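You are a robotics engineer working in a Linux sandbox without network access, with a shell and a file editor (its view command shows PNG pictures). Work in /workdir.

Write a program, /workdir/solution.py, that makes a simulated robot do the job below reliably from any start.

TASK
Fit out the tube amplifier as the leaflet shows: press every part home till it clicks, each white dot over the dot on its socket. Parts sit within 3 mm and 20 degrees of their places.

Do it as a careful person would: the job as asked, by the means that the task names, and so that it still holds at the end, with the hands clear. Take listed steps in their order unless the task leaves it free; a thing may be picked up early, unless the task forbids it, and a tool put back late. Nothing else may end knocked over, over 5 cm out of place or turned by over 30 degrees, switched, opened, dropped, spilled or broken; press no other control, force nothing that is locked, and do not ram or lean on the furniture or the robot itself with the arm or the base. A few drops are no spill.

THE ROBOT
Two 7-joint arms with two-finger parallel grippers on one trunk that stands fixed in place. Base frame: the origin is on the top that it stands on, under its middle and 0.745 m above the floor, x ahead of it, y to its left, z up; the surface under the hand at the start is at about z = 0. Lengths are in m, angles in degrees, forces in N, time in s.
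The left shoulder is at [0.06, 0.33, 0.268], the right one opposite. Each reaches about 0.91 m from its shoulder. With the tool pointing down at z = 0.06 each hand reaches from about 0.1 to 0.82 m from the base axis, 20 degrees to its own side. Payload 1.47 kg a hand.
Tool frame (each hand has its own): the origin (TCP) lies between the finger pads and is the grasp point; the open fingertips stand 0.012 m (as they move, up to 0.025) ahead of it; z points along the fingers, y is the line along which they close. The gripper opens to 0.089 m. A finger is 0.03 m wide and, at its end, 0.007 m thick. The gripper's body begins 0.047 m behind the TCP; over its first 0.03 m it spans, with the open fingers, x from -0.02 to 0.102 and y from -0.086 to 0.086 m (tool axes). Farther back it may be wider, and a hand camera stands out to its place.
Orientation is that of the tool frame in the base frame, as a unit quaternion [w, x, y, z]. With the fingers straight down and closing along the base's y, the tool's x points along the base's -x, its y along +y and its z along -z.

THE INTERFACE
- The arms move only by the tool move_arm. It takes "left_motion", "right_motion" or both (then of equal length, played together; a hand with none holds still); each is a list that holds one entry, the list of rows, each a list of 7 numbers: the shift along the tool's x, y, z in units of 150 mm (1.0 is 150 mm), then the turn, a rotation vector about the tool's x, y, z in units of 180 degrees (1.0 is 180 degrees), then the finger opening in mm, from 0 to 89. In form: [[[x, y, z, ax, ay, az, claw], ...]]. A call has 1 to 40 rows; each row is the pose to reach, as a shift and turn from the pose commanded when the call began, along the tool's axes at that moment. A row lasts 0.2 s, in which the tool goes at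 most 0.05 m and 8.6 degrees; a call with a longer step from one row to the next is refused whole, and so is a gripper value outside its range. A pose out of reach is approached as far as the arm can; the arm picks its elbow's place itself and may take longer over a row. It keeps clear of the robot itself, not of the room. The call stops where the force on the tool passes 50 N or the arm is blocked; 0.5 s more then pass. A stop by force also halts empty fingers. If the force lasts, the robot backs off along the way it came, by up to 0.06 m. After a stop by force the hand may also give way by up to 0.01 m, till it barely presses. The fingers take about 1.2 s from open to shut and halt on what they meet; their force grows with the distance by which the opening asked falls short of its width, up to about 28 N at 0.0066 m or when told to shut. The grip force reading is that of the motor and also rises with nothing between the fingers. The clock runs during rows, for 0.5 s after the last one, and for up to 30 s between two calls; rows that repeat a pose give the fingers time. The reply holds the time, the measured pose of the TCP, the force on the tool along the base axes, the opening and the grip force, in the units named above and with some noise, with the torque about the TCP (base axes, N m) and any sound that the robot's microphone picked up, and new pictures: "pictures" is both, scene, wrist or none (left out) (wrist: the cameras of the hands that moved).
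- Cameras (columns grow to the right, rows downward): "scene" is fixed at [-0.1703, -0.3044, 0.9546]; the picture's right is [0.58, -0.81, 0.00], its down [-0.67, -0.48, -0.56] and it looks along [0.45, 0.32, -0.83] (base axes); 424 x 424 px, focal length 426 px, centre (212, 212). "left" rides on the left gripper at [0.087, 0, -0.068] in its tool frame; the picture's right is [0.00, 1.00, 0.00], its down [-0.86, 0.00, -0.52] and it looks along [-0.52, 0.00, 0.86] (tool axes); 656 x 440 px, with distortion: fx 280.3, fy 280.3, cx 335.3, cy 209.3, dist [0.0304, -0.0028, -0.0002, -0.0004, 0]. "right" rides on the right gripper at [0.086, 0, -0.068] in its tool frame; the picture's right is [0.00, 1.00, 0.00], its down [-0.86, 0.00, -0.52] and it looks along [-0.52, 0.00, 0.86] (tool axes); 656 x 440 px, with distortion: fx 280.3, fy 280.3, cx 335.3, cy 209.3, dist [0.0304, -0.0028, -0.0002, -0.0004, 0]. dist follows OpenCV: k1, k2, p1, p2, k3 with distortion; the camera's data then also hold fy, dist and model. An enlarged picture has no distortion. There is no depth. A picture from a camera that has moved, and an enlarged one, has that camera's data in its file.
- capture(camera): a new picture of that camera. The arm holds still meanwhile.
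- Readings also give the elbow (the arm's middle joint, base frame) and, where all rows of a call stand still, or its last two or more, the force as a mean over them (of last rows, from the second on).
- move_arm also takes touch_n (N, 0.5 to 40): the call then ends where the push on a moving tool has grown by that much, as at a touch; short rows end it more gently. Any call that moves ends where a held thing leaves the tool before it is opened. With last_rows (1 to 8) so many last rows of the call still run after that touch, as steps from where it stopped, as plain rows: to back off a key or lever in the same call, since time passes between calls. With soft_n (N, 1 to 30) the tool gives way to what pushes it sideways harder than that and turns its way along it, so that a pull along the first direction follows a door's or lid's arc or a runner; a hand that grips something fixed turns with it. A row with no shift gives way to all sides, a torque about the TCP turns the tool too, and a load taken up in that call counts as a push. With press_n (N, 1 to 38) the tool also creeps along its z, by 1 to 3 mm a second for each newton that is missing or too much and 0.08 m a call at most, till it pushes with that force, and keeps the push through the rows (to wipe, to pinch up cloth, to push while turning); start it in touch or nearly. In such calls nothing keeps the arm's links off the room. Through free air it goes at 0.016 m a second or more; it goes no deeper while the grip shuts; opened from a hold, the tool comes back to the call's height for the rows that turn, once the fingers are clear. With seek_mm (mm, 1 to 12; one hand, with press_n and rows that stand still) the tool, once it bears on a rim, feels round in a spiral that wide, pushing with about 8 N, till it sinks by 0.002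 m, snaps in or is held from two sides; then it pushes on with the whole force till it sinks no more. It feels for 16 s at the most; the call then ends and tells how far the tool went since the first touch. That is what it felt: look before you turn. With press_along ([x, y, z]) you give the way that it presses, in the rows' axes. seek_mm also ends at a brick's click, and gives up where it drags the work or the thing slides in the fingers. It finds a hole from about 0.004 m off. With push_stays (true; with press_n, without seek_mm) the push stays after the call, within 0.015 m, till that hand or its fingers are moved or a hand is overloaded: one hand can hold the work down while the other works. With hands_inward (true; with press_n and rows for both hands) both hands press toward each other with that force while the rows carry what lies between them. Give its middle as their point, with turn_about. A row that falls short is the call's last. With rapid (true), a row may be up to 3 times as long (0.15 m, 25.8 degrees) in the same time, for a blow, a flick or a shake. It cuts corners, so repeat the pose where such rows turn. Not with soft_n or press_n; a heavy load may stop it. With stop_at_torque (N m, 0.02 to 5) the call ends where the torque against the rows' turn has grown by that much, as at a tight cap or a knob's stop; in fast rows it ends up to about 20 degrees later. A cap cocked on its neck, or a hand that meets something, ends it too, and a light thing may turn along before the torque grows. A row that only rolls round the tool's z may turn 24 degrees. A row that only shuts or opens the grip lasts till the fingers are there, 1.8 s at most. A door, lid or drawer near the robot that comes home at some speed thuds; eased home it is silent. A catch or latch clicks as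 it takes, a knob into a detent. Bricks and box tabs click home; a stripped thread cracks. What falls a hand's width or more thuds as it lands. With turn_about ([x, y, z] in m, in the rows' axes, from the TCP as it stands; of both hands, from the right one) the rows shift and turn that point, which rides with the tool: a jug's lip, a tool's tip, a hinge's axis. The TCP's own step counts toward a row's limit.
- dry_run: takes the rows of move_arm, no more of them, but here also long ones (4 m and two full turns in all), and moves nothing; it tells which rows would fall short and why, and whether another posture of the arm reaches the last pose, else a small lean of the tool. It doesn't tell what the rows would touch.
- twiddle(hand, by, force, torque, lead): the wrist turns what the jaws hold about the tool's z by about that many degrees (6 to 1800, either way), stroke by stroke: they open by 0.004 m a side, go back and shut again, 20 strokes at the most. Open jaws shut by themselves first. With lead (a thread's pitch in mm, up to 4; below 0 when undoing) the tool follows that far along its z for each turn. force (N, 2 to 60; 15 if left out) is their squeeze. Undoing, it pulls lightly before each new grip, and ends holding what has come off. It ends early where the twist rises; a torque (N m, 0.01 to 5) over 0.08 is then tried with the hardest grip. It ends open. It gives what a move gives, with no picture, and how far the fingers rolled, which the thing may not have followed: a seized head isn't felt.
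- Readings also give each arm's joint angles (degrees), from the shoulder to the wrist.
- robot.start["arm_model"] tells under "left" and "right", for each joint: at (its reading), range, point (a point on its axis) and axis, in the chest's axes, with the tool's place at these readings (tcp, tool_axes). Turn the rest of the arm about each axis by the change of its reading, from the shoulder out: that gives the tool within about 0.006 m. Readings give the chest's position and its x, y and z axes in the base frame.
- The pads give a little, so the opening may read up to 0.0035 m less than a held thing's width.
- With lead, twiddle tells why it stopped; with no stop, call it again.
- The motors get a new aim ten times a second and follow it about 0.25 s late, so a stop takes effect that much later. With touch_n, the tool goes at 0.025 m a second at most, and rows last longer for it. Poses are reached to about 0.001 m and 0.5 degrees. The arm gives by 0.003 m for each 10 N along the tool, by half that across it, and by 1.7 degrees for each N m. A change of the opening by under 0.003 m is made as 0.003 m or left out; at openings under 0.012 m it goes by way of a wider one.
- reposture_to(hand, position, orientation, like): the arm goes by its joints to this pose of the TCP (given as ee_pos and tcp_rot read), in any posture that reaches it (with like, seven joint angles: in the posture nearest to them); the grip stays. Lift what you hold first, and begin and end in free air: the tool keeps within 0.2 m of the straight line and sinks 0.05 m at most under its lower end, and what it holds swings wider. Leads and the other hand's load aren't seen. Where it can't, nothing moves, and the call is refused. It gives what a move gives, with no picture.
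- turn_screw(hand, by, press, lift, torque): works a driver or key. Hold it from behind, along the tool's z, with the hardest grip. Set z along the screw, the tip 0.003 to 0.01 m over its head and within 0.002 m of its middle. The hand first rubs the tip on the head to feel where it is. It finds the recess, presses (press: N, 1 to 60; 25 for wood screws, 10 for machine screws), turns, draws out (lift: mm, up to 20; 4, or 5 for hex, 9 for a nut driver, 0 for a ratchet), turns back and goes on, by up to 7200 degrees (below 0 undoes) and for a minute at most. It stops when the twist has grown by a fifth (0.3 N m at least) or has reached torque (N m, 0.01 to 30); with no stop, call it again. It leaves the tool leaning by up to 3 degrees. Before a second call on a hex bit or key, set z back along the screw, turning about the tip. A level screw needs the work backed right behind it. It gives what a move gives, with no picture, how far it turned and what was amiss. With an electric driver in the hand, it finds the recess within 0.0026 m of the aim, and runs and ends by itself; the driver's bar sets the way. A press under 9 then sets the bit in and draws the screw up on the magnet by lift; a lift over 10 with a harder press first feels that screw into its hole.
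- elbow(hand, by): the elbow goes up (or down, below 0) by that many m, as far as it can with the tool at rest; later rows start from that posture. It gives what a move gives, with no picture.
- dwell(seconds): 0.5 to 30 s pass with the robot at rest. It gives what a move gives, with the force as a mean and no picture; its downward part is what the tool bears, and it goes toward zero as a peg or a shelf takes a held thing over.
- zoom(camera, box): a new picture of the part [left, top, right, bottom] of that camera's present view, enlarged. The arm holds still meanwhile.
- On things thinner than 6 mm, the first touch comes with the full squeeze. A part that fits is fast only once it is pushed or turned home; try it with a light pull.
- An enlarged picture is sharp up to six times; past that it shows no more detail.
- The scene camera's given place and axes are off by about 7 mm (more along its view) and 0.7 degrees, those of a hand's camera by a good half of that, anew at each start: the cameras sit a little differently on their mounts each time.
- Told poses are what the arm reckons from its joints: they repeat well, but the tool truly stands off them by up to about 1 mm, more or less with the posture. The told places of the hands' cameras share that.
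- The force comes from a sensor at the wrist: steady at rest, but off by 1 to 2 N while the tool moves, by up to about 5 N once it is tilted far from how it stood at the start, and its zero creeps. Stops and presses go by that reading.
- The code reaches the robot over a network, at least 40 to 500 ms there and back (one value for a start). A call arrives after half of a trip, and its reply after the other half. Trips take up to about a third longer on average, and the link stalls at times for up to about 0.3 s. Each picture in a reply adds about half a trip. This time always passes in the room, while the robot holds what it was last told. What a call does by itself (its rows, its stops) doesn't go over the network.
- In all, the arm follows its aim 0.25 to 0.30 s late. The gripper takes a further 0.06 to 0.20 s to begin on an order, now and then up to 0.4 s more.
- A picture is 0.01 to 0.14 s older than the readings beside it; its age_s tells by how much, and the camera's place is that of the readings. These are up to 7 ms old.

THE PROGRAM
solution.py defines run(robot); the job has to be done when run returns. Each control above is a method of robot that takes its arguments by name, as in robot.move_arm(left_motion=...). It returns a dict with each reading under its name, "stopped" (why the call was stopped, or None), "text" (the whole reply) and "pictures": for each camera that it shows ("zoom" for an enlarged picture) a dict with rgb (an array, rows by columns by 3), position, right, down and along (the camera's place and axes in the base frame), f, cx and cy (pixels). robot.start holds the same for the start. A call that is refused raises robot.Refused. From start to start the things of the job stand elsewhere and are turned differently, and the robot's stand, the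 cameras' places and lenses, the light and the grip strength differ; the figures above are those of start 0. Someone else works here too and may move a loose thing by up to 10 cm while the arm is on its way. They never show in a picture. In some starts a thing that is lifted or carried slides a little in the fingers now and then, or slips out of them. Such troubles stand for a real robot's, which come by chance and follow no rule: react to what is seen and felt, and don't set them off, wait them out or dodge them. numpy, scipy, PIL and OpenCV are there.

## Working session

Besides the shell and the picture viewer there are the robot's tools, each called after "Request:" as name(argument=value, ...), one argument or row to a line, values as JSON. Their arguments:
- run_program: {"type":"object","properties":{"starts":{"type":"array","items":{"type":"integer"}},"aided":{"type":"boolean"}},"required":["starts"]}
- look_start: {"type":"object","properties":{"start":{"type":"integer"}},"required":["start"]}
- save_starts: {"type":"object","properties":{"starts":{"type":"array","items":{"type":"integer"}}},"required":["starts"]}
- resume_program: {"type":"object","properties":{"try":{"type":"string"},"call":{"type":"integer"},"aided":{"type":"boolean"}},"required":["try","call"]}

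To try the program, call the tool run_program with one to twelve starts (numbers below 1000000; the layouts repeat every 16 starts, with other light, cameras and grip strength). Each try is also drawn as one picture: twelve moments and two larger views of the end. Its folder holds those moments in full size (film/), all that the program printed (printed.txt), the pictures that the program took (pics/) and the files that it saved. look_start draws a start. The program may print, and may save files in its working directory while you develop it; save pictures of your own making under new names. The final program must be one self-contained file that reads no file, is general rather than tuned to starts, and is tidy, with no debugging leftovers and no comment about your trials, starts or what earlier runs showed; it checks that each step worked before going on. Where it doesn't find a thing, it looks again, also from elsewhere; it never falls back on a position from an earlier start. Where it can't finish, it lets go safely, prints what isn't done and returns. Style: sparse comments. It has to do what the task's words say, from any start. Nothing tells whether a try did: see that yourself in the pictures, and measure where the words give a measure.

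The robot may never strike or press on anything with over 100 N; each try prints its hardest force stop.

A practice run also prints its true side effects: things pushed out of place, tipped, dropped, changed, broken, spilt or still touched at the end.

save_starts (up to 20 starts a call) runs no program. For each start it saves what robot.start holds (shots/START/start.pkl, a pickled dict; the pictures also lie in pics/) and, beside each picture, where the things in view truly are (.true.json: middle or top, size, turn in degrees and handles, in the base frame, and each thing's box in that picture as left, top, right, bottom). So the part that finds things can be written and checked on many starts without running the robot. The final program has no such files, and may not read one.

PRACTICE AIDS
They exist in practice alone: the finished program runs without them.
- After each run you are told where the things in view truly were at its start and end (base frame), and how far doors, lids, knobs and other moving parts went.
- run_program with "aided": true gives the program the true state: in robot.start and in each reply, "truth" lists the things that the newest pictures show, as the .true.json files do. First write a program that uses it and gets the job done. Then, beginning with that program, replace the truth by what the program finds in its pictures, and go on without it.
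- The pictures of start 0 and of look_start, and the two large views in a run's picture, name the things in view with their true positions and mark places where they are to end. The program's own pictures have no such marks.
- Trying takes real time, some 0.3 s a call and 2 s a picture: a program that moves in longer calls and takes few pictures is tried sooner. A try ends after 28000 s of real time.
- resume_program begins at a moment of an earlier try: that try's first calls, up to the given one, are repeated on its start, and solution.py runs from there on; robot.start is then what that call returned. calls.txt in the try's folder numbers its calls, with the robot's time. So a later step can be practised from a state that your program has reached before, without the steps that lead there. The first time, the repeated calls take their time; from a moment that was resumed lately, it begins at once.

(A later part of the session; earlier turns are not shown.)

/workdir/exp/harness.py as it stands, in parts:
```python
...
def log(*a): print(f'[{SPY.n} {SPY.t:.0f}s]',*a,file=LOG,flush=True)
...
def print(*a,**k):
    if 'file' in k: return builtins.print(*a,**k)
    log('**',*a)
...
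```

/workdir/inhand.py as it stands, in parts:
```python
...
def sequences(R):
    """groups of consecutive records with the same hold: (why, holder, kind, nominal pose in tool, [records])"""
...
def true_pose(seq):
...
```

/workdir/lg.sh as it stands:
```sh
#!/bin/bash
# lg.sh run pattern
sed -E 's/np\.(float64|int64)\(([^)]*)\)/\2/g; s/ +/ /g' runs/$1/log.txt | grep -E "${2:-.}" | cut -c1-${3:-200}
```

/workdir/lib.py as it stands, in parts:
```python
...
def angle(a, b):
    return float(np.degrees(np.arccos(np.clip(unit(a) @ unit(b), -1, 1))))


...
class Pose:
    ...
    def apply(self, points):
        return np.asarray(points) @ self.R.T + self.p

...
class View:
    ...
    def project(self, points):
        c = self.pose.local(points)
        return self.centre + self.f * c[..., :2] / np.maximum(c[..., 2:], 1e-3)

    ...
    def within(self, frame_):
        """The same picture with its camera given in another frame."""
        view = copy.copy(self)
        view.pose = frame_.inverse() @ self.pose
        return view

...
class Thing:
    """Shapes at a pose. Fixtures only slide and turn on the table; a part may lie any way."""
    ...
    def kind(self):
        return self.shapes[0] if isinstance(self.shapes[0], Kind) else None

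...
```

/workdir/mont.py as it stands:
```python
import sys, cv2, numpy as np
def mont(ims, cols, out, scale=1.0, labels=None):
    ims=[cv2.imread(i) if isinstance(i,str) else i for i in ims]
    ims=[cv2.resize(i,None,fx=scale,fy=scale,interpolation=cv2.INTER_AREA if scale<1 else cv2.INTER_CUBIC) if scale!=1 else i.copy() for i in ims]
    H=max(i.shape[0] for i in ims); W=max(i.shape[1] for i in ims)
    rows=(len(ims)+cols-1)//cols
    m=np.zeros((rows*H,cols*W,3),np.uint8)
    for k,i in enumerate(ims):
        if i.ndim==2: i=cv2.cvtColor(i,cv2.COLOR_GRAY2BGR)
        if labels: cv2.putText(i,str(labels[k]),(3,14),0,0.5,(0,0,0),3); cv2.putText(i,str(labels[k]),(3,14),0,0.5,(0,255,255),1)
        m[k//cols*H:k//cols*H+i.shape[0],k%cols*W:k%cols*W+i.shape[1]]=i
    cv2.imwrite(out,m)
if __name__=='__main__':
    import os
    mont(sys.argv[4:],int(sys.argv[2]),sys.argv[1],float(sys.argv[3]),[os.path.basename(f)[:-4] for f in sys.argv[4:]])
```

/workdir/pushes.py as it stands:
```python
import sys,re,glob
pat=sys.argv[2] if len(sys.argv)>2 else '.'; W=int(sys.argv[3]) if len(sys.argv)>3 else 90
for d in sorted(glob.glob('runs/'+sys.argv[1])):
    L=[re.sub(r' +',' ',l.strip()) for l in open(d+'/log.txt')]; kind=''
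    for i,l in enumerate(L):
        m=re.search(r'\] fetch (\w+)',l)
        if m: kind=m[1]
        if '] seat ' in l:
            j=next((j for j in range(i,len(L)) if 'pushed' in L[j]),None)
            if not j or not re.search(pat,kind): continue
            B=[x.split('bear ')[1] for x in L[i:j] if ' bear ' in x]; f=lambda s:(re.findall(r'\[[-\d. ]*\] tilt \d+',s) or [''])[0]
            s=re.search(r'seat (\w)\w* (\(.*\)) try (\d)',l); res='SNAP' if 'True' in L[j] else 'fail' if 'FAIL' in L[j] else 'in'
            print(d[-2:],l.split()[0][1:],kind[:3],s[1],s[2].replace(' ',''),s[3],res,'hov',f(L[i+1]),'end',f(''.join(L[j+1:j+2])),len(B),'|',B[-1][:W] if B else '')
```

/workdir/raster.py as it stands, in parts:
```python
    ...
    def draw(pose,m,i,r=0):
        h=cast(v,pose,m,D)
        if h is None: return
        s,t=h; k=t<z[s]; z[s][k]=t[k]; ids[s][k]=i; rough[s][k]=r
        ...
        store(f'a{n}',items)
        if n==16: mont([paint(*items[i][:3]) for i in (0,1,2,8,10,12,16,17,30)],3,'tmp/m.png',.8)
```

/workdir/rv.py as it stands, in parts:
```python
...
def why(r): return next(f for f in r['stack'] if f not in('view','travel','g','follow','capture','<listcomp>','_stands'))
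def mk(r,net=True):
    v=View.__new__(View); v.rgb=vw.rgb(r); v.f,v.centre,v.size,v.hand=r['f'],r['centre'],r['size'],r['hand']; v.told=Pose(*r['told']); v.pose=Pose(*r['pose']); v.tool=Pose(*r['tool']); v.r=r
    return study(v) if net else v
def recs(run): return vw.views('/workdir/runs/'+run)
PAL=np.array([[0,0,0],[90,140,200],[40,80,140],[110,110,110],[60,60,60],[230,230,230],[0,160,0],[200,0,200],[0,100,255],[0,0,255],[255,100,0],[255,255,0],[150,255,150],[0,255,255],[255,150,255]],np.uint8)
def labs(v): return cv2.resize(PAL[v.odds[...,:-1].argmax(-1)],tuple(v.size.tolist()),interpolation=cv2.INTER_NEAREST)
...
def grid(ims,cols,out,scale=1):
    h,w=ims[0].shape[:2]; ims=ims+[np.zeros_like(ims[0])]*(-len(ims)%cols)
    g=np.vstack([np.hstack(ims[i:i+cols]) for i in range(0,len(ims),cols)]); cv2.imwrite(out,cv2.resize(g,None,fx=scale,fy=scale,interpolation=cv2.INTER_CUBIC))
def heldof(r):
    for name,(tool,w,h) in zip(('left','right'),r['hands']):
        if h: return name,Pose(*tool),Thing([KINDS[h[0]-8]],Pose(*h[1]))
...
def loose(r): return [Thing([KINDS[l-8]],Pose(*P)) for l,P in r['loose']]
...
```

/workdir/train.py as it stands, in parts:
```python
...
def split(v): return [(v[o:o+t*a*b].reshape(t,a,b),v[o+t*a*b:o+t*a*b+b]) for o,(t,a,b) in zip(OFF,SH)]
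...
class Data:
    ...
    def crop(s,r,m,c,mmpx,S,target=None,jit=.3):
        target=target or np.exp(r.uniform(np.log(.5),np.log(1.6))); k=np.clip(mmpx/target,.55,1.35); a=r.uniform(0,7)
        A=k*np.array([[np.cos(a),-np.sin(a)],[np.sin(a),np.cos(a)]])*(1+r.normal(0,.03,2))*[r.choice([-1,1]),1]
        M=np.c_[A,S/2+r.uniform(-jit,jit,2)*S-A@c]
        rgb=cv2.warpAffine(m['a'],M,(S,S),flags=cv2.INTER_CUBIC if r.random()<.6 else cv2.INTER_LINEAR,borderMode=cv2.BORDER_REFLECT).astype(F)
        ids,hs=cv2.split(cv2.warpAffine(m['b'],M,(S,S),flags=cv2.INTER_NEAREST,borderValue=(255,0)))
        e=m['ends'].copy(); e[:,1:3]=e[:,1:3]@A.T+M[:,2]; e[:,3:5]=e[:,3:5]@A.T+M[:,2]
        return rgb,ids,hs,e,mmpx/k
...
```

```bash
cd /workdir; cat > tmp/a.py <<'E'
import glob,re
for d in sorted(glob.glob('runs/030*')):
    L=[re.sub(r' +',' ',l.strip()) for l in open(d+'/log.txt')]
    for i,l in enumerate(L):
        if 'heard: pop' in l or ('heard' in l and 'pop' in l):
            s=max(j for j in range(i) if '] seat' in L[j]); e=next(j for j in range(i,len(L)) if 'fetch' in L[j] or j>i+9)
            print(d[-2:],' // '.join(x.replace('true-est','').replace('heard: ','*') for x in [re.sub(r' \d+s\]','',y)[1:] for y in L[s:e] if not re.search('caught|thumbed',y)])[:520]); print()
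E
python3 tmp/a.py | sed -E 's/tool x[^/]*//; s/yaw [-0-9. ]*//g' | head -40; python3 -c "
from rv import *
r=recs('030_start85')[-3]; print(r['truth'][1])"
```

```text
81 829 seat left (0, -0.04) try 1 // 829 hover  [-0.4 -0.7 0.3] tilt 0 0 // 833 *pop // 834 *snap // 834 bear 56.2:0 56.1:3/3 55.4:6 49.7:0 // 835 pushed None True [-0.7 -0.9 -0.2] // 835 home  [-0.8 -0.4 4.5] tilt 3 0 

81 876 seat left (0.055, -0.04) try 1 // 876 hover  [-0.7 0.1 -0.2] tilt 0 0 // 881 *pop // 882 *snap // 882 bear 57.1:0 55.8:2 55.8:8/3 55.6:10/3~1.4 54.5:14/4 // 883 pushed None True [-0.5 -0.8 -0.5] // 883 home  [-0.8 -0. 9.5] tilt 2 0 

83 748 seat left (0.055, -0.04) try 1 // 748 hover  [-0.2 -0.3 1.6] tilt 0 0 // 761 *pop // 762 *snap // 762 bear 56.4:-0 54.4:0 52.5:0 50.7:1 49.2:1 46.9:-0 45.1:2 45.0:7/4 44.9:9/4 44.9:13/6 44.7:16/7 44.6:20/6~1.3 44.5:22/5~1.3 // 763 pushed None True [ 2.1 -1.5 0.2] // 763 home  [ 0.3 -0.3 1.5] tilt 2 0 

84 885 seat left (0, -0.04) try 1 // 885 hover  [ 0.8 -0.5 -1.5] tilt 1 0 // 896 *pop // 897 *snap // 897 bear 56.3:-0 54.4:0 52.2:0 50.1:-0 48.8:-0 47.6:2 47.5:7/3 47.4:12/5 47.2:16/6 46.6:19/7~1.5 46.4:21/6~1.3 // 898 pushed None True [ 1.2 -1.7 1.1] // 898 home  [ 0.2 -1.1 1.5] tilt 2 0 

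84 994 seat left (-0.055, -0.04) try 2 // 994 hover  [-0. -0.5 -1.5] tilt 2 0 // 1002 *pop // 1003 *snap // 1003 bear 56.4:-0 54.1:-1 53.0:-0 51.1:-0 48.8:0 47.7:4 47.5:7 47.3:12/4 // 1004 *pop // 1004 pushed None False [-0.5 0.6 2.5] // 1004 home  [ 0.5 -0.9 1.5] tilt 2 0 // 1005 *snap

84 994 seat left (-0.055, -0.04) try 2 // 994 hover  [-0. -0.5 -1.5] tilt 2 0 // 1002 *pop // 1003 *snap // 1003 bear 56.4:-0 54.1:-1 53.0:-0 51.1:-0 48.8:0 47.7:4 47.5:7 47.3:12/4 // 1004 *pop // 1004 pushed None False [-0.5 0.6 2.5] // 1004 home  [ 0.5 -0.9 1.5] tilt 2 0 // 1005 *snap

85 660 seat left (0, -0.04) try 1 // 660 hover  [-0.1 0.4 0.3] tilt 0 0 // 672 *pop // 673 *snap // 673 bear 56.9:0 55.5:3 52.0:0 50.9:0 48.6:-0 47.0:0 45.9:3 45.9:7/3 45.8:10/3 45.7:15/4 45.5:20/6 45.4:23/6 // 674 pushed None True [ 0.9 -1.4 0.4] // 674 home  [-1. 0.3 1.5] tilt 2 0 

85 715 seat left (0.055, -0.04) try 1 // 715 hover  [0.3 0.4 0.5] tilt 1 0 // 726 *pop // 729 *snap // 729 bear 56.1:0 55.2:2 51.9:0 50.4:-0 48.4:1 46.5:1 46.4:6/4 46.3:10/6 46.2:15/7 46.0:18/7 45.8:19/4~1.3 45.1:21~1.3 43.9:23~1.0 // 730 pushed None True [ 0.3 -0.8 1.9] // 730 home  [-0.4 0.2 1.5] tilt 2 0 

87 663 seat right (0.055, -0.04) try 1 // 663 hover  [ 0.4 0.6 -0.3] tilt 1 0 // 673 *snap // 673 bear 56.2:-0 54.8:0 52.3:-0 50.7:0 49.8:3 49.7:7 49.5:10 49.4:14 48.4:19/6 // 674 *pop // 674 pushed None False [2.1 1.7 0.2] // 674 home  [0.9 0.4 0. ] tilt 0 0 // 680 thumb right ('small tube', (0.055, -0.04)) // 691 *snap // 691 bear 52.8:-0 50.9:0 48.7:0 48.7:3 48.5:7~1.3 48.5:9 48.4:12 47.4:14 // 692 home  [0.9 0.4 0. ] tilt 0 0 

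87 810 seat left (0.055, -0.04) try 1 // 810 hover  [-0.4 -0.6 3.5] tilt 0 0 // 828 *pop // 828 bear 57.0:0 54.9:-0 53.2:0 52.2:3 52.0:5 47.6:0 45.4:0 43.0:0 42.9:4 42.8:6 42.7:9 43.0:13 42.6:15~1.1 41.8:18 41.8:19 41.7:22/4 41.3:24/5 // 829 *snap // 829 pushed None True [ 0. -0.9 2.9] // 829 home  [-0.3 -1.1 0.5] tilt 1 0 

88 1021 seat left (0.055, -0.04) try 1 // 1021 hover  [-0.5 0.2 1.3] tilt 1 0 // 1026 *pop // 1027 *snap // 1027 bear 57.0:1 54.6:1 52.9:1/3 51.0:2 48.6:1 // 1028 pushed None True [-0.5 -0.5 0.2] // 1028 home  [-0.9 0.5 4.5] tilt 3 0 

88 1069 seat left (-0.055, -0.04) try 1 // 1069 hover  [-0.6 -0.2 1.3] tilt 1 0 // 1076 bear 56.9:0 54.6:-0 54.2:3 53.8:8/3 53.7:9~1.3 53.3:12~1.0 // 1077 *pop // 1077 pushed FAIL False [ 0.3 -0.2 -0.2] // 1077 home  [ 0.1 -0.5 13.5] tilt 1 0 // 1077 ** Setback: the shield does not go into its socket // 1078 *snap // 1087 refind [ 1.1 -0.6 -0.9 0.1 -0.1 -0.9] 0.77 148 // 1087 held foot [ 2. 0.2 64.5] tilt [-1.7 -0.3] 0.77 // 1087 held  [0.5 0.2 0.8] tilt 47

89 736 seat right (-0.055, -0.04) try 1 // 736 hover  [-1.2 -0.3 -0.3] tilt 1 0 // 740 *pop // 741 *snap // 741 bear 57.4:0 56.4:3~1.1 56.3:6 55.8:8/3 // 742 pushed None True [1.5 1.1 1.2] // 742 home  [-0.4 0.2 10.5] tilt 1 0 

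89 783 seat left (0, -0.04) try 1 // 783 hover  [-0.3 -0.1 -0.8] tilt 1 0 // 787 *pop // 788 *snap // 788 bear 56.7:-0 56.7:5 56.5:9 56.5:12/3 // 789 pushed None True [ 0.9 0.6 -0.2] // 789 home  [-0.6 -0. 10.5] tilt 1 0 

89 830 seat left (0.055, -0.04) try 1 // 830 hover  [ 0. 0.5 -0.9] tilt 1 0 // 839 *pop // 840 *snap // 840 bear 56.7:1 56.6:4 53.2:0 51.6:1 49.4:1/4 47.8:1/4 47.4:4/3 47.3:9/5 47.3:14/5 // 841 pushed None True [ 1. -0.5 0.4] // 841 home  [-0. -0.8 1.5] tilt 2 0 

90 860 seat left (0.055, -0.04) try 1 // 860 hover  [ 0.3 -0.2 -0.5] tilt 1 0 // 865 *pop // 868 *snap // 868 bear 57.0:0 55.9:1 55.7:5 51.2:0~1.2 48.7:0 46.9:0 46.9:3 // 869 *pop // 869 pushed None False [1.5 0.8 1.3] // 869 home  [0.1 0. 1.5] tilt 3 0 // 875 thumb left ('shield', (0.055, -0.04)) // 890 *snap // 890 bear 51.2:0 49.0:-0 46.9:0 46.5:2 46.4:6 46.1:9 46.0:12 45.9:15 45.8:18 46.0:21 45.6:22~1.8 44.7:25

90 860 seat left (0.055, -0.04) try 1 // 860 hover  [ 0.3 -0.2 -0.5] tilt 1 0 // 865 *pop // 868 *snap // 868 bear 57.0:0 55.9:1 55.7:5 51.2:0~1.2 48.7:0 46.9:0 46.9:3 // 869 *pop // 869 pushed None False [1.5 0.8 1.3] // 869 home  [0.1 0. 1.5] tilt 3 0 // 875 thumb left ('shield', (0.055, -0.04)) // 890 *snap // 890 bear 51.2:0 49.0:-0 46.9:0 46.5:2 46.4:6 46.1:9 46.0:12 45.9:15 45.8:18 46.0:21 45.6:22~1.8 44.7:25 // 891 home  [ 2.1 0. -0.5] tilt 0 0 

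90 1009 seat left (-0.055, -0.04) try 2 // 1009 hover  [-0. -0.3 0.1] tilt 0 0 // 1015 bear 56.4:0 55.2:3 55.1:7/3 55.0:11 54.8:13/4 // 1020 *pop // 1023 bear 56.4:0 55.5:3 55.5:7/3 55.5:11 54.7:14/4 // 1025 *snap // 1027 bear 56.5:-0 // 1028 pushed None True [1.7 0.4 0.2] // 1028 home  [-0.2 1.7 11.5] tilt 1 0 

94 1171 seat right (-0.055, -0.04) try 1 // 1171 hover  [0.2 0.3 0.8] tilt 1 0 // 1189 *pop // 1189 bear 57.0:0 54.6:0 52.4:0 51.1:1 49.1:1 47.6:1 45.7:1/4 45.4:5 45.3:9 45.3:12 45.2:15 45.2:18 45.1:21 45.0:25 45.0:25/5 44.7:28/5 38.4:16/14 // 1190 *snap // 1190 pushed None True [1.9 1.9 0.3] // 1190 home  [-0.1 0. 1.5] tilt 1 0 

{'name': 'black power tube', 'centre': [0.3, 0.041, 0.094], 'size': [0.032, 0.032, 0.095], 'yaw': -93.0, 'tilt': 0, 'foot_top_z': [0.046, 0.141]}
```

```bash
cd /workdir
for s in 80 82 84 88 89 90 93 94; do ./lg.sh 030_start$s . 110 | grep -B1 'not show clearly' | grep refind | sed "s/^/$s /"; done | head -24; python3 pushes.py '030*' . | awk '{k=$3; s=$0; sub(/.*hov \[/,"",s); sub(/\].*/,"",s); n=split(s,a," "); if(n==3 && a[3]>-12 && a[3]<12 && $6==1) z[k]=z[k]" "a[3]} END{for(k in z) print k, z[k]}'; python3 pushes.py '030*' capa 130 | cut -d'|' -f2 | head -8
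```

```text
sma  1.7 0.7 2.5 -0.7 -2.2 -1. 0.5 -2.4 0.8 -0.1 -0.9 -0.9 -1.2 -2.5 -1.1 0.7 -0.3 -0.3 0.3 -0.3 -0.3 0.7 0.7 -1. 1.7 1.9 1. -2.2 1.7 0.6 1.3 0.7 0.3 1.5 0.5 -0.4
kno  0.5 -0.2 0.4 -0.6 2.4 -0. 5.8 -0. 0.2 0.4 3.7 -0.4 -0.2 -0.4 0.2 -0. -0.6 0. -0. 1.4 0.7 0.4 0.5 -0.1 0.6 -0.1
cap  1.5 2.4 -0.5 -0.8 1.2 1.3 0.2 -0. -1.9 -1.8 0.3 0.1 1.9 1.5 0.3 -2.4 1.2 1.9 0.7 -1.8 0.8 1.6 -0.9 3.5
rec  0.8 -8.9 -0.5 0.3 -2.3 -0.9 0.3 1.6 0.4 -0.2 -0.8 2.3
shi  -0.8 -0. 1. 0.3 -0.2 -0.7 1.7 1.3 1.2 1.6 0.1 0.3 -1.5 -0.3 0.3 0.5 1.2 2.4 3.5 3.1 1.3 1.3 1.1 -0.3 -0.8 -0.9 0.3 -0.5 -1.8 1. 2.9 0.2 1.1 0.8 0.8
pow  -3.5 -1.2 0. -3.5 -6.1 -3.4 -2.2 -3. -6.4 -2.2 -1.9 -1. -1. -1.3 -1.5 1.6 -0.9 -1.7 -2.3 -2.9 -1. -2.1 -1.3 -1. -1.6 -1.9 -2.1 0.1 -1.2 -1.4 -1.4 0. -1.2 0.1 -0.2 -2.3 -1.9 -3.7 -4.3 -4.7 -4.2 -1.1 -0.1 -0.8 -1.8 -2.3 -1.7
 56.5:-0 54.9:-0 53.3:1 52.6:3/3 51.8:5~1.1 50.5:5/4~1.3 50.4:6/5 50.2:7/7 49.9:8/9 49.5:10/9 49.1:12/11 48.6:13/12 48.2:15/13 45.1
 56.9:-0 54.0:0 53.5:1 52.7:4 51.6:6 50.9:8/3 50.1:10 49.7:11/3 49.1:13~1.2 48.9:14 48.9:16 48.6:18/6 48.4:20/5 47.6:17/7 44.5:19/6
 56.9:0 55.3:-0 55.0:5 54.6:9/4 53.9:11/6 52.6:14/9 52.4:16/9 52.0:20/10 51.5:23/11 51.0:26/11 50.7:28/10~1.2 50.0:29/10~1.2 44.4:2
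 56.6:1 55.6:5 55.1:7 54.6:10/4 53.9:13/4 52.7:14/5 52.4:17/5 51.9:20/4 51.9:22/4 51.4:24 50.9:27 49.1:26~1.1 47.6:27 45.8:28~1.0 4
 56.7:0 54.7:0 53.8:3 52.7:6 52.3:8 50.8:9/4 50.4:13/5 49.9:15/5 49.3:19/6 49.1:21/5 47.5:16 44.9:19
 56.5:-0 54.8:-0 53.7:2 52.7:5 52.0:7 50.9:8 50.5:12/4 49.8:14/3 49.5:16/4~1.1 49.1:18/4 45.1:12/8
 56.1:0 54.9:2 54.6:4 53.8:7 53.2:8/4 53.0:11/4 51.6:12/5 51.1:14/5 50.8:16/4 50.6:18/5 50.2:20/4~1.1 50.1:21 49.9:23 49.7:25 49.1:
 56.9:0 55.1:2~1.0 54.0:4/4~1.2 53.4:6/5 52.0:7/6 51.6:10/9 51.1:13/11 50.6:16/12 49.8:18/12 49.5:20/13~1.3 48.7:23/12~1.4 45.4:19/
```

```bash
cd /workdir; export OMP_NUM_THREADS=1; cat > tmp/a.py <<'E'
import glob,re,sys
sys.path.insert(0,'/workdir')
from inhand import *
ims=[]
for d in sorted(glob.glob('runs/030*')):
    L=[re.sub(r' +',' ',l.strip()) for l in open(d+'/log.txt')]; ns=[(int(l[1:].split()[0]),next(x for x in L[i::-1] if 'refind' in x)) for i,l in enumerate(L) if 'not show clearly' in l]
    if not ns: continue
    S=sequences(recs(d[5:])); last=-99
    for n,l in ns:
        seq=next(s for s in S if s[4][-1]['n']==n); t=true_pose(seq); kind,P=seq[2],seq[3]
        print(d[-2:],n,kind.name[:5],l.split('refind')[1],'| true-nominal', t and ((t[0].p-P.p)*1000).round(1), t and round(angle(t[0].axis,P.axis)))
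        if n-last>60 and len(ims)<24:
            r=seq[4][1]; v=mk(r).within(heldof(r)[1]); u=v.project(P.apply(Z*kind.length*.35)); th=[Thing([kind],P)]
            ims+=[crop(draw(v,th),u,240,240),crop(draw(v,th,True),u,240,240)]
        last=n
grid(ims,6,'tmp/m.png')
E
python3 tmp/a.py
```

```text
80 270 power  [ 0.3 0.5 5.4 0.5 -0.2 5.4] 0.5 249 | true-nominal [0.1 0.9 9.7] 1
80 285 power  [ 0.3 0.2 5.2 -0.3 -0.1 5.2] 0.47 244 | true-nominal [ 0.1  0.9 10. ] 1
81 616 small  [-0.7 -0. -0.9 0. 0. -0.9] 0.43 40 | true-nominal [-2.9  0.4 -0.5] 13
81 625 small  [ 0.6 0.3 -2.6 0.1 -0. -2.6] 0.42 31 | true-nominal [-3.   0.1 -0.5] 13
81 634 small  [ 0.1 0.4 -1. 0.1 -0. -1. ] 0.47 39 | true-nominal [-3.3  0.1 -0.5] 13
81 643 small  [-0.2 -0.4 -1.2 0. 0. -1.2] 0.37 24 | true-nominal [-3.   0.5 -0.2] 13
81 652 small  [-0.4 0.5 -1.3 0.1 -0. -1.3] 0.49 37 | true-nominal [-3.2  0.  -0.5] 13
81 661 small  [ 0.2 0.5 -1.5 0.1 -0. -1.5] 0.48 39 | true-nominal [-2.9  0.7 -0.4] 13
84 130 power  [ 0.4 0.8 8.4 2.4 -0.1 8.4] 0.44 246 | true-nominal [0.7 0.6 9.8] 0
84 145 power  [0.7 0.2 8.9 0.6 0.9 8.9] 0.49 276 | true-nominal [0.9 0.7 9.8] 1
84 206 power  [ 0.1 -0.6 2.4 0.2 0.3 2.4] 0.4 208 | true-nominal [ 0.2 -0.1 10. ] 0
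84 221 power  [ 0.3 -0.2 1.8 0.1 0. 1.8] 0.42 209 | true-nominal [-0.2 -0.6  9.7] 0
84 236 power  [ 0.6 -0.8 2.1 -0.2 0.2 2.1] 0.39 195 | true-nominal None None
84 251 power  [ 4.7 -0.5 8.2 1. 0.8 8.3] 0.49 281 | true-nominal [ 5.2 -0.3 10. ] 4
84 266 power  [ 2.3 -0.2 2.6 -0.3 -0. 2.6] 0.31 153 | true-nominal None None
94 118 recti  [ 0.1 -0.2 -0.1 -0.8 0.1 -0.1] 0.34 141 | true-nominal [0.  0.1 0.9] 0
94 133 recti  [-0. 0.2 1.7 -0. -0.2 1.7] 0.37 147 | true-nominal [0.4 0.  1.1] 0
94 148 recti  [-0.1 -0.1 1.3 -0. -0. 1.3] 0.41 162 | true-nominal [ 0.1 -0.2  0.8] 0
94 163 recti  [-0.4 -0.1 1.2 -0.6 -0.1 1.2] 0.4 160 | true-nominal [0.2 0.  1.3] 0
94 178 recti  [ 0.1 -0.3 0.8 -0.7 0. 0.8] 0.42 167 | true-nominal [ 0.2 -0.2  0.8] 0
94 193 recti  [-0.3 -0. 1.1 -0. 0. 1.1] 0.4 163 | true-nominal [ 0.1 -0.1  0.9] 0
```

View /workdir/tmp/m.png

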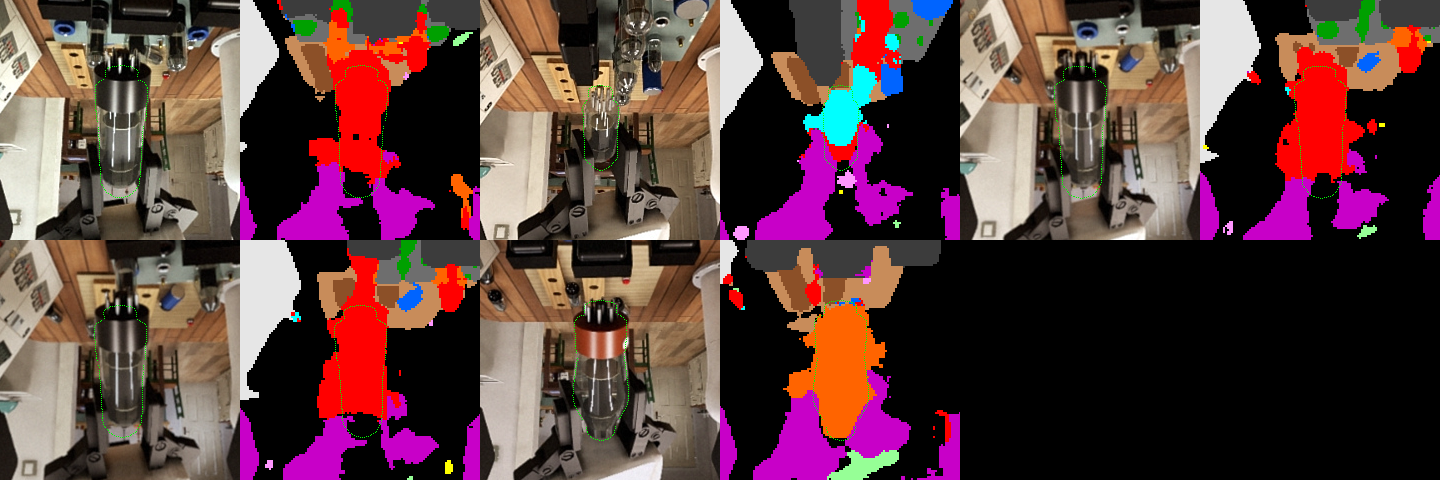

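```bash
cd /workdir; export OMP_NUM_THREADS=1; cat > tmp/a.py <<'E'
import glob,re,sys
sys.path.insert(0,'/workdir')
from inhand import *
ims=[]
for run in ('030_start84','030_start89'):
    R=recs(run); k=0
    for i,r in enumerate(R):
        if why(r)!='take': continue
        T=[t for t in r['truth'] if 'knob' in t['name'] and t['tilt']>60 and np.linalg.norm((t['centre']-r['tool'][0])[:2])<.05]
        if not T or k>2: continue
        k+=1; c=np.array(T[0]['centre']); V=[mk(q) for q in R[i-2:i+1]]
        est=min(loose(r),key=lambda p:np.linalg.norm(p.middle-c)); print(run,r['n'],T[0]['tilt'],'est',round(est.tilt),(c-est.middle)*1000)
        for v in V:
            u=v.project(c); h=cv2.applyColorMap(cv2.resize(v.odds[...,-1],tuple(v.size.tolist())),cv2.COLORMAP_JET)*(labs(v)==PAL[13]).all(-1)[...,None]
            ims+=[crop(draw(v,[est]),u,80,80),crop(np.where(h.any(-1,keepdims=True),h,labs(v)//2),u,80,80)]
grid(ims,6,'tmp/m.png',2)
E
python3 tmp/a.py
```

```text
030_start84 1023 87 est 64 [ 1.   0.4 -2.7]
030_start84 1228 87 est 0 [ 0.7 -1.3  3.5]
030_start84 1320 87 est 0 [ 0.9 -1.4  3.5]
030_start89 1069 87 est 0 [ 0.  -1.2 -6.1]
030_start89 1117 87 est 0 [ 0.7 -1.2  3.5]
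030_start89 1134 87 est 0 [1.7 0.1 3.5]
```

View /workdir/tmp/m.png

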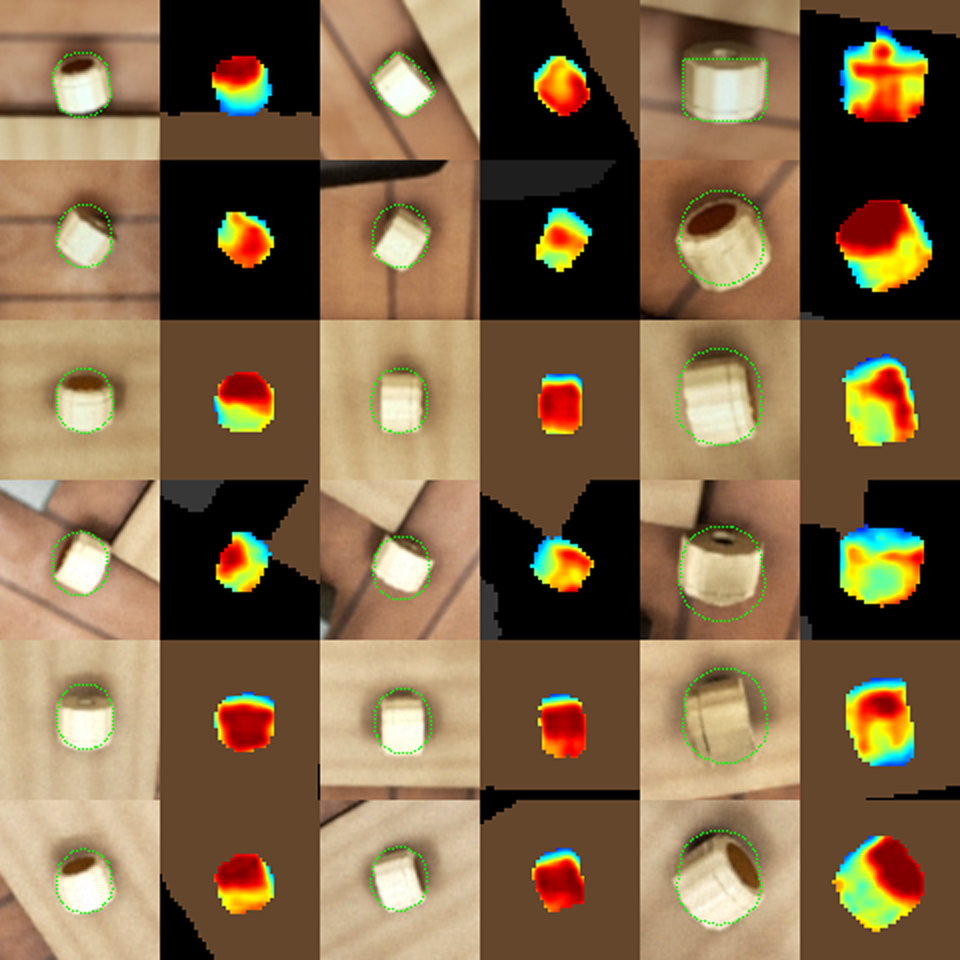

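```bash
cd /workdir; ./lg.sh 030_start88 '\*\*|survey|found|fetch|grip |before|set_down|heard: thud' 125 | sed 's/true-est//; s/Setback: //' | awk 'NR>8' | head -64
```

```text
[200 243s] fetch power tube
[209 255s] ** the power tube has moved
[210 257s] fetch power tube
[224 279s] grip left waist cost 0.3 lean 7 w 31.0 open 47 F [ 0.2 -0.3 -0.2]
[224 279s] before  [-0.5 -0.2 0.7] tilt 91 90 yaw 52.0 153
[233 294s] grip right crown cost 0.0 lean 45 w 28.4 open 44 F [-0.5 -0.9 0.4]
[233 294s] before  [0. 0.6 0.4] tilt 46 45 yaw 81.0 170
[269 335s] fetch power tube
[284 359s] grip right waist cost 0.6 lean 15 w 31.0 open 47 F [ 0.3 -0.7 0.1]
[284 359s] before  [ 0.1 -1.7 -0.1] tilt 92 92 yaw -96.0 94
[294 377s] grip left crown cost 0.0 lean 45 w 28.4 open 44 F [-1.1 -0.8 1.1]
[294 377s] before  [ 1. -0.6 0.4] tilt 45 45 yaw 51.0 -21
[329 418s] fetch power tube
[340 434s] grip left crown cost 0.0 lean 0 w 28.4 open 44 F [-0.1 -0.1 0.3]
[340 434s] before  [-0.6 -0.7 -9.5] tilt 0 0 yaw -98.0 -11
[375 477s] fetch power tube
[375 477s] ** no loose power tube is in sight
[375 477s] survey
[414 522s] found [0, 1, 2, 3, 3, 3, 1] fix [(0, 0.93), (2, 0.97), (1, 0.97), (3, 0.79)] trim [[5.4, -5.1, -0.5], [0.6, -4.2, 
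[414 522s] fetch power tube
[414 522s] ** no loose power tube is in sight
[414 522s] survey
[451 567s] found [0, 1, 2, 3, 3, 4, 1] fix [(0, 0.94), (2, 0.96), (1, 0.97), (3, 0.8)] trim [[5.5, -4.5, -1.0], [1.3, -4.3, -
[451 567s] fetch power tube
[451 567s] ** no loose power tube is in sight
[451 567s] survey
[484 607s] REFUSED reposture_to it found no way there; nothing moved [0.19198852246573617, -0.3929582865344859, 0.21860382533
[485 608s] REFUSED reposture_to it found no way there; nothing moved [0.19198852246573617, -0.3929582865344859, 0.24629531272
[489 613s] found [0, 1, 2, 3, 3, 3, 1] fix [(0, 0.94), (2, 0.96), (1, 0.96), (3, 0.54)] trim [[6.1, -5.5, -1.0], [0.9, -3.5, 
[489 613s] fetch power tube
[489 613s] ** no loose power tube is in sight
[489 613s] survey
[525 658s] found [0, 1, 2, 3, 3, 4, 1] fix [(0, 0.93), (2, 0.97), (1, 0.96), (3, 0.76)] trim [[5.2, -4.6, -0.6], [0.5, -4.5, 
[525 658s] fetch power tube
[525 658s] ** no loose power tube is in sight
[525 658s] survey
[559 698s] REFUSED reposture_to it found no way there; nothing moved [0.15777829195228832, -0.5083855523151961, 0.25860382533
[560 699s] REFUSED reposture_to it found no way there; nothing moved [0.15777829195228832, -0.5083855523151961, 0.25860382533
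[562 701s] REFUSED reposture_to it found no way there; nothing moved [0.15777829195228832, -0.5083855523151961, 0.30629531272
[563 703s] REFUSED reposture_to it found no way there; nothing moved [0.15777829195228832, -0.5083855523151961, 0.25860382533
[564 705s] REFUSED reposture_to it found no way there; nothing moved [0.15777829195228832, -0.5083855523151961, 0.25860382533
[566 707s] REFUSED reposture_to it found no way there; nothing moved [0.15777829195228832, -0.5083855523151961, 0.30629531272
[567 708s] REFUSED reposture_to it found no way there; nothing moved [0.15777829195228832, -0.5083855523151961, 0.25860382533
[568 709s] REFUSED reposture_to it found no way there; nothing moved [0.15777829195228832, -0.5083855523151961, 0.25860382533
[569 710s] REFUSED reposture_to it found no way there; nothing moved [0.15777829195228832, -0.5083855523151961, 0.30629531272
[570 711s] REFUSED reposture_to it found no way there; nothing moved [0.15777829195228832, -0.5083855523151961, 0.25860382533
[571 711s] REFUSED reposture_to it found no way there; nothing moved [0.15777829195228832, -0.5083855523151961, 0.25860382533
[572 712s] REFUSED reposture_to it found no way there; nothing moved [0.15777829195228832, -0.5083855523151961, 0.30629531272
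[572 712s] found [0, 1, 2, 3, 3, 3, 1] fix [(0, 0.93), (2, 0.96), (1, 0.96), (3, 0.81)] trim [[5.7, -4.5, -0.9], [0.2, -4.4, 
[572 712s] fetch power tube
[572 712s] ** no loose power tube is in sight
[572 712s] survey
[586 730s] REFUSED reposture_to it found no way there; nothing moved [0.21457193041473005, -0.3757128071019183, 0.21860382533
[612 759s] found [0, 1, 2, 3, 3, 3, 1] fix [(0, 0.95), (2, 0.95), (1, 0.97), (3, 0.54)] trim [[5.7, -4.5, -1.1], [0.8, -4.4, 
[612 759s] fetch power tube
[612 759s] ** no loose power tube is in sight
[612 759s] survey
[647 800s] found [0, 1, 2, 3, 3, 4, 1] fix [(0, 0.93), (2, 0.97), (1, 0.97), (3, 0.78)] trim [[5.1, -4.0, -0.7], [0.6, -4.0, 
[647 800s] fetch capacitor
[659 825s] grip right waist cost 0.4 lean 13 w 32.0 open 48 F [ 0.2 -0.3 0.5]
[659 825s] before  [ 0.2 -0.7 0.7] tilt 90 91 yaw -99.0 -99
[669 840s] grip left crown cost 0.0 lean 45 w 32.0 open 48 F [-1.1 -0.3 1.3]
[669 840s] before  [ 0. -0.1 -0.1] tilt 44 45 yaw 155.0 0
[709 889s] fetch capacitor
```

```bash
cd /workdir; for s in 80 82 83 84 85 87 89 90 93 94; do ./lg.sh 030_start$s '\*\*|found|STOPPED' 110 | grep -v -E 'does not go|not show' | sed "s/Setback: //; s/^/$s /; s/ [0-9]*s\]//; s/ fix.*//" ; done | grep -v 'found \[1, 4, 2, 3, 3, 3, 1\]'
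```

```text
80 [103 ** the power tube is not where it was
80 [420 ** the capacitor has moved
80 [656 ** no loose small tube is in sight
80 [695 found [0, 0, 0, 1, 3, 3, 1]
80 [847 ** the shield sits askew in the fingers
82 [451 ** the capacitor has moved
82 [596 ** the chassis or a board is not where it was
82 [628 REFUSED reposture_to it found no way there; nothing moved [0.20778122749751143, 0.2552473497386703
82 [636 found [0, 0, 0, 2, 3, 3, 1]
82 [1167 STOPPED stopped in row 1 (left hand): the force on the tool passed its limit at 50 N (the reading
83 [109 ** the power tube has moved
83 [305 ** the power tube has moved
83 [575 ** the fingers did not close on the small tube as they should
83 [584 ** the small tube is not where it was
83  try: r=f(self,*a,**k)
83  try: r=f(self,*a,**k)
83  try: r=f(self,*a,**k)
83  return self.arrive(self.robot.move_arm(**{self.name + "_motion": [rows]}, **options), goal)
84 [59 ** the rectifier tube sits askew in the fingers
84 [716 ** no loose small tube is in sight
84 [750 REFUSED reposture_to it found no way there; nothing moved [0.20898082280683283, 0.2618763909290286
84 [756 found [0, 0, 0, 1, 3, 3, 1]
84 [769 ** the fingers met something beside the small tube
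84 [1178 STOPPED stopped (right hand): the held thing left the tool; the commanded pose is now the measure
84 [1179 ** the knob slipped out of the fingers
84 [1217 found [0, 0, 0, 0, 0, 2, 1]
84 [1324 ** the fingers did not close on the knob as they should
84 [1723 ** the fingers did not close on the knob as they should
84  try: r=f(self,*a,**k)
84  try: r=f(self,*a,**k)
84  try: r=f(self,*a,**k)
84  return self.arrive(self.robot.move_arm(**{self.name + "_motion": [rows]}, **options), goal)
85 [278 REFUSED reposture_to it found no way there; nothing moved [0.34337044395402183, -0.5680434155840195
87 [229 ** the fingers met something beside the power tube
87 [477 ** the small tube is not where it was
87 [566 ** the small tube has moved
87 [948 REFUSED reposture_to it found no way there; nothing moved [0.34350244395402185, 0.5678194155840195
87 [1318 ** the fingers met something beside the pilot jewel
87  try: r=f(self,*a,**k)
87  try: r=f(self,*a,**k)
87  try: r=f(self,*a,**k)
87  return self.arrive(self.robot.move_arm(**{self.name + "_motion": [rows]}, **options), goal)
89 [49 ** the rectifier tube has moved
89 [994 STOPPED stopped in row 1 (left hand): the force on the tool passed its limit at 51 N (the readings
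89 [1014 ** no loose knob is in sight
89 [1050 REFUSED reposture_to it found no way there; nothing moved [0.19698555740853674, -0.38629554794844
89 [1051 REFUSED reposture_to it found no way there; nothing moved [0.19698555740853674, -0.38629554794844
89 [1058 found [0, 0, 0, 0, 0, 1, 1]
89 [1121 ** the fingers did not close on the knob as they should
89 [1194 STOPPED stopped in row 1 (right hand): the force on the tool passed its limit at 50 N (the readin
89 [1226 ** the knob did not click
89 [1254 ** the knob is not in its socket
89 [1278 ** the fingers did not close on the knob as they should
89 [1374 ** the fingers did not close on the knob as they should
89 [1392 ** the fingers did not close on the knob as they should
89  try: r=f(self,*a,**k)
89  return self.arrive(self.robot.move_arm(**{self.name + "_motion": [rows]}, **options), goal)
90 [501 ** the small tube sits askew in the fingers
90 [512 ** the fingers did not close on the small tube as they should
90 [519 ** the small tube sits askew in the fingers
90 [531 ** the fingers did not close on the small tube as they should
90 [543 ** the fingers did not close on the small tube as they should
90 [555 ** the fingers did not close on the small tube as they should
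90 [626 ** the fingers met something beside the small tube
90  try: r=f(self,*a,**k)
90  try: r=f(self,*a,**k)
90  return self.arrive(self.robot.move_arm(**{self.name + "_motion": [rows]}, **options), goal)
93 [226 ** the power tube has moved
93 [232 ** the power tube is not where it was
93 [464 ** the right hand touched the capacitor too soon
93 [469 ** the capacitor sits askew in the fingers
93 [539 ** the capacitor sits askew in the fingers
93 [763 ** the left hand touched the small tube too soon
93 [773 ** the left hand touched the small tube too soon
93 [783 ** the left hand touched the small tube too soon
93 [790 ** the small tube sits askew in the fingers
93 [1112 STOPPED stopped in row 1 (left hand): the arm was blocked; the commanded pose is now the measured
93 [1172 ** no loose pilot jewel is in sight
93 [1208 REFUSED reposture_to it found no way there; nothing moved [0.1982196077486564, -0.421757377640141
93 [1214 found [0, 0, 0, 0, 0, 0, 1]
94 [76 found [1, 4, 1, 3, 3, 3, 1]
94 [353 STOPPED stopped in row 7 (left hand): the held thing left the tool; the commanded pose is now the m
94 [354 ** the power tube slipped out of the fingers
94 [393 found [0, 3, 2, 3, 3, 3, 1]
94 [529 ** the fingers met something beside the power tube
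94 [552 ** the power tube sits askew in the fingers
94 [666 ** there is no room to grip the capacitor
94 [666 ** no loose capacitor is in sight
94 [698 REFUSED reposture_to it found no way there; nothing moved [0.19778128936820413, -0.3847326712836075
94 [698 REFUSED reposture_to it found no way there; nothing moved [0.19778128936820413, -0.3847326712836075
94 [742 found [0, 0, 0, 3, 3, 3, 1]
94 [742 ** no loose capacitor is in sight
94 [777 found [0, 0, 1, 3, 3, 3, 1]
94 [1149 ** the shield sits askew in the fingers
```

```bash
cd /workdir; ./lg.sh 030_start83 'fetch|set_down|pass_over|grip |seat|heard' 100 | awk 'NR>52' | sed 's/ F \[.*//' | head -50; echo; ./lg.sh 030_start87 . 120 | awk '/fetch pilot/{p=1} p' | grep -v -E 'recheck|take|width' | sed 's/ F \[.*//' | head -36
```

```text
[573 859s] grip right waist cost 0.4 lean 2 w 20.8 open 37
[576 864s] fetch small tube
[584 880s] fetch small tube
[596 903s] grip left waist cost 0.4 lean 1 w 20.8 open 37
[598 906s] pass_over left
[605 920s] grip right crown cost 0.0 lean 45 w 20.8 open 37
[620 942s] seat right (-0.055, -0.04) try 1 tool x 98 chassis 8 lean 0.7
[630 954s] heard: snap
[633 957s] fetch small tube
[647 982s] grip right shift cost 3.3 lean 3 w 20.8 open 37
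[649 985s] set_down right
[656 999s] fetch small tube
[670 1024s] grip left waist cost 0.4 lean 1 w 20.8 open 37
[672 1027s] pass_over left
[680 1039s] grip right crown cost 0.0 lean 45 w 20.8 open 37
[695 1062s] seat right (0.055, -0.04) try 1 tool x 78 chassis 8 lean 0.5
[706 1074s] heard: snap
[709 1078s] fetch shield
[723 1100s] grip right waist cost 0.2 lean 1 w 28.0 open 44
[725 1104s] pass_over right
[733 1117s] grip left crown cost 0.0 lean 45 w 28.0 open 44
[748 1139s] seat left (0.055, -0.04) try 1 tool x -72 chassis 8 lean 0.6
[761 1155s] heard: pop
[762 1156s] heard: snap
[765 1160s] fetch shield
[779 1180s] grip left waist cost 0.2 lean 10 w 28.0 open 44
[781 1184s] pass_over left
[789 1198s] grip right crown cost 0.0 lean 45 w 28.0 open 44
[804 1220s] seat right (0, -0.04) try 1 tool x 128 chassis 8 lean 0.4
[848 1269s] heard: snap
[849 1271s] fetch shield
[863 1294s] grip right waist cost 0.2 lean 0 w 28.0 open 44
[865 1297s] pass_over right
[873 1310s] grip left crown cost 0.0 lean 45 w 28.0 open 44
[884 1326s] pass_over left
[892 1340s] grip right waist cost 0.2 lean 45 w 28.0 open 44
[895 1344s] pass_over right
[903 1357s] grip left crown cost 0.0 lean 45 w 28.0 open 44
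[914 1373s] pass_over left
[922 1386s] grip right waist cost 0.2 lean 45 w 28.0 open 44
[925 1390s] pass_over right
[933 1403s] grip left crown cost 0.0 lean 45 w 28.0 open 44
[944 1419s] pass_over left
[952 1432s] grip right waist cost 0.2 lean 45 w 28.0 open 44
[955 1437s] pass_over right
[963 1450s] grip left crown cost 0.0 lean 45 w 28.0 open 44
[974 1465s] pass_over left
[982 1479s] grip right waist cost 0.2 lean 45 w 28.0 open 44
[985 1484s] pass_over right
[993 1495s] grip left crown cost 0.0 lean 45 w 28.0 open 44

[1082 1649s] fetch pilot jewel
[1099 1678s] grip left shift cost 4.7 lean 15 w 19.0 open 35
[1101 1682s] set_down left
[1108 1697s] fetch pilot jewel
[1124 1724s] grip left crown cost 0.0 lean 26 w 19.0 open 35
[1126 1728s] press_home left
[1126 1728s] set_down left
[1133 1740s] fetch pilot jewel
[1147 1760s] grip left shift cost 3.8 lean 13 w 19.0 open 35
[1149 1764s] set_down left
[1156 1777s] fetch pilot jewel
[1170 1797s] grip left crown cost 0.0 lean 0 w 19.0 open 35
[1172 1800s] press_home left
[1172 1800s] set_down left
[1179 1814s] fetch pilot jewel
[1195 1837s] grip left crown cost 0.0 lean 0 w 19.0 open 35
[1197 1840s] press_home left
[1197 1840s] set_down left
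[1204 1854s] fetch pilot jewel
[1220 1876s] grip left crown cost 0.0 lean 0 w 19.0 open 35
[1222 1880s] press_home left
[1222 1880s] set_down left
[1229 1893s] fetch pilot jewel
[1245 1916s] grip left crown cost 0.0 lean 0 w 19.0 open 35
[1247 1920s] press_home left
[1247 1920s] set_down left
[1254 1932s] fetch pilot jewel
[1270 1955s] grip left crown cost 0.7 lean 24 w 19.0 open 35
[1272 1958s] press_home left
[1272 1958s] set_down left
[1279 1971s] fetch pilot jewel
[1294 1992s] grip left crown cost 0.0 lean 0 w 19.0 open 35
[1296 1996s] press_home left
[1296 1996s] set_down left
[1303 2008s] fetch pilot jewel
[1318 2029s] ** Setback: the fingers met something beside the pilot jewel
```

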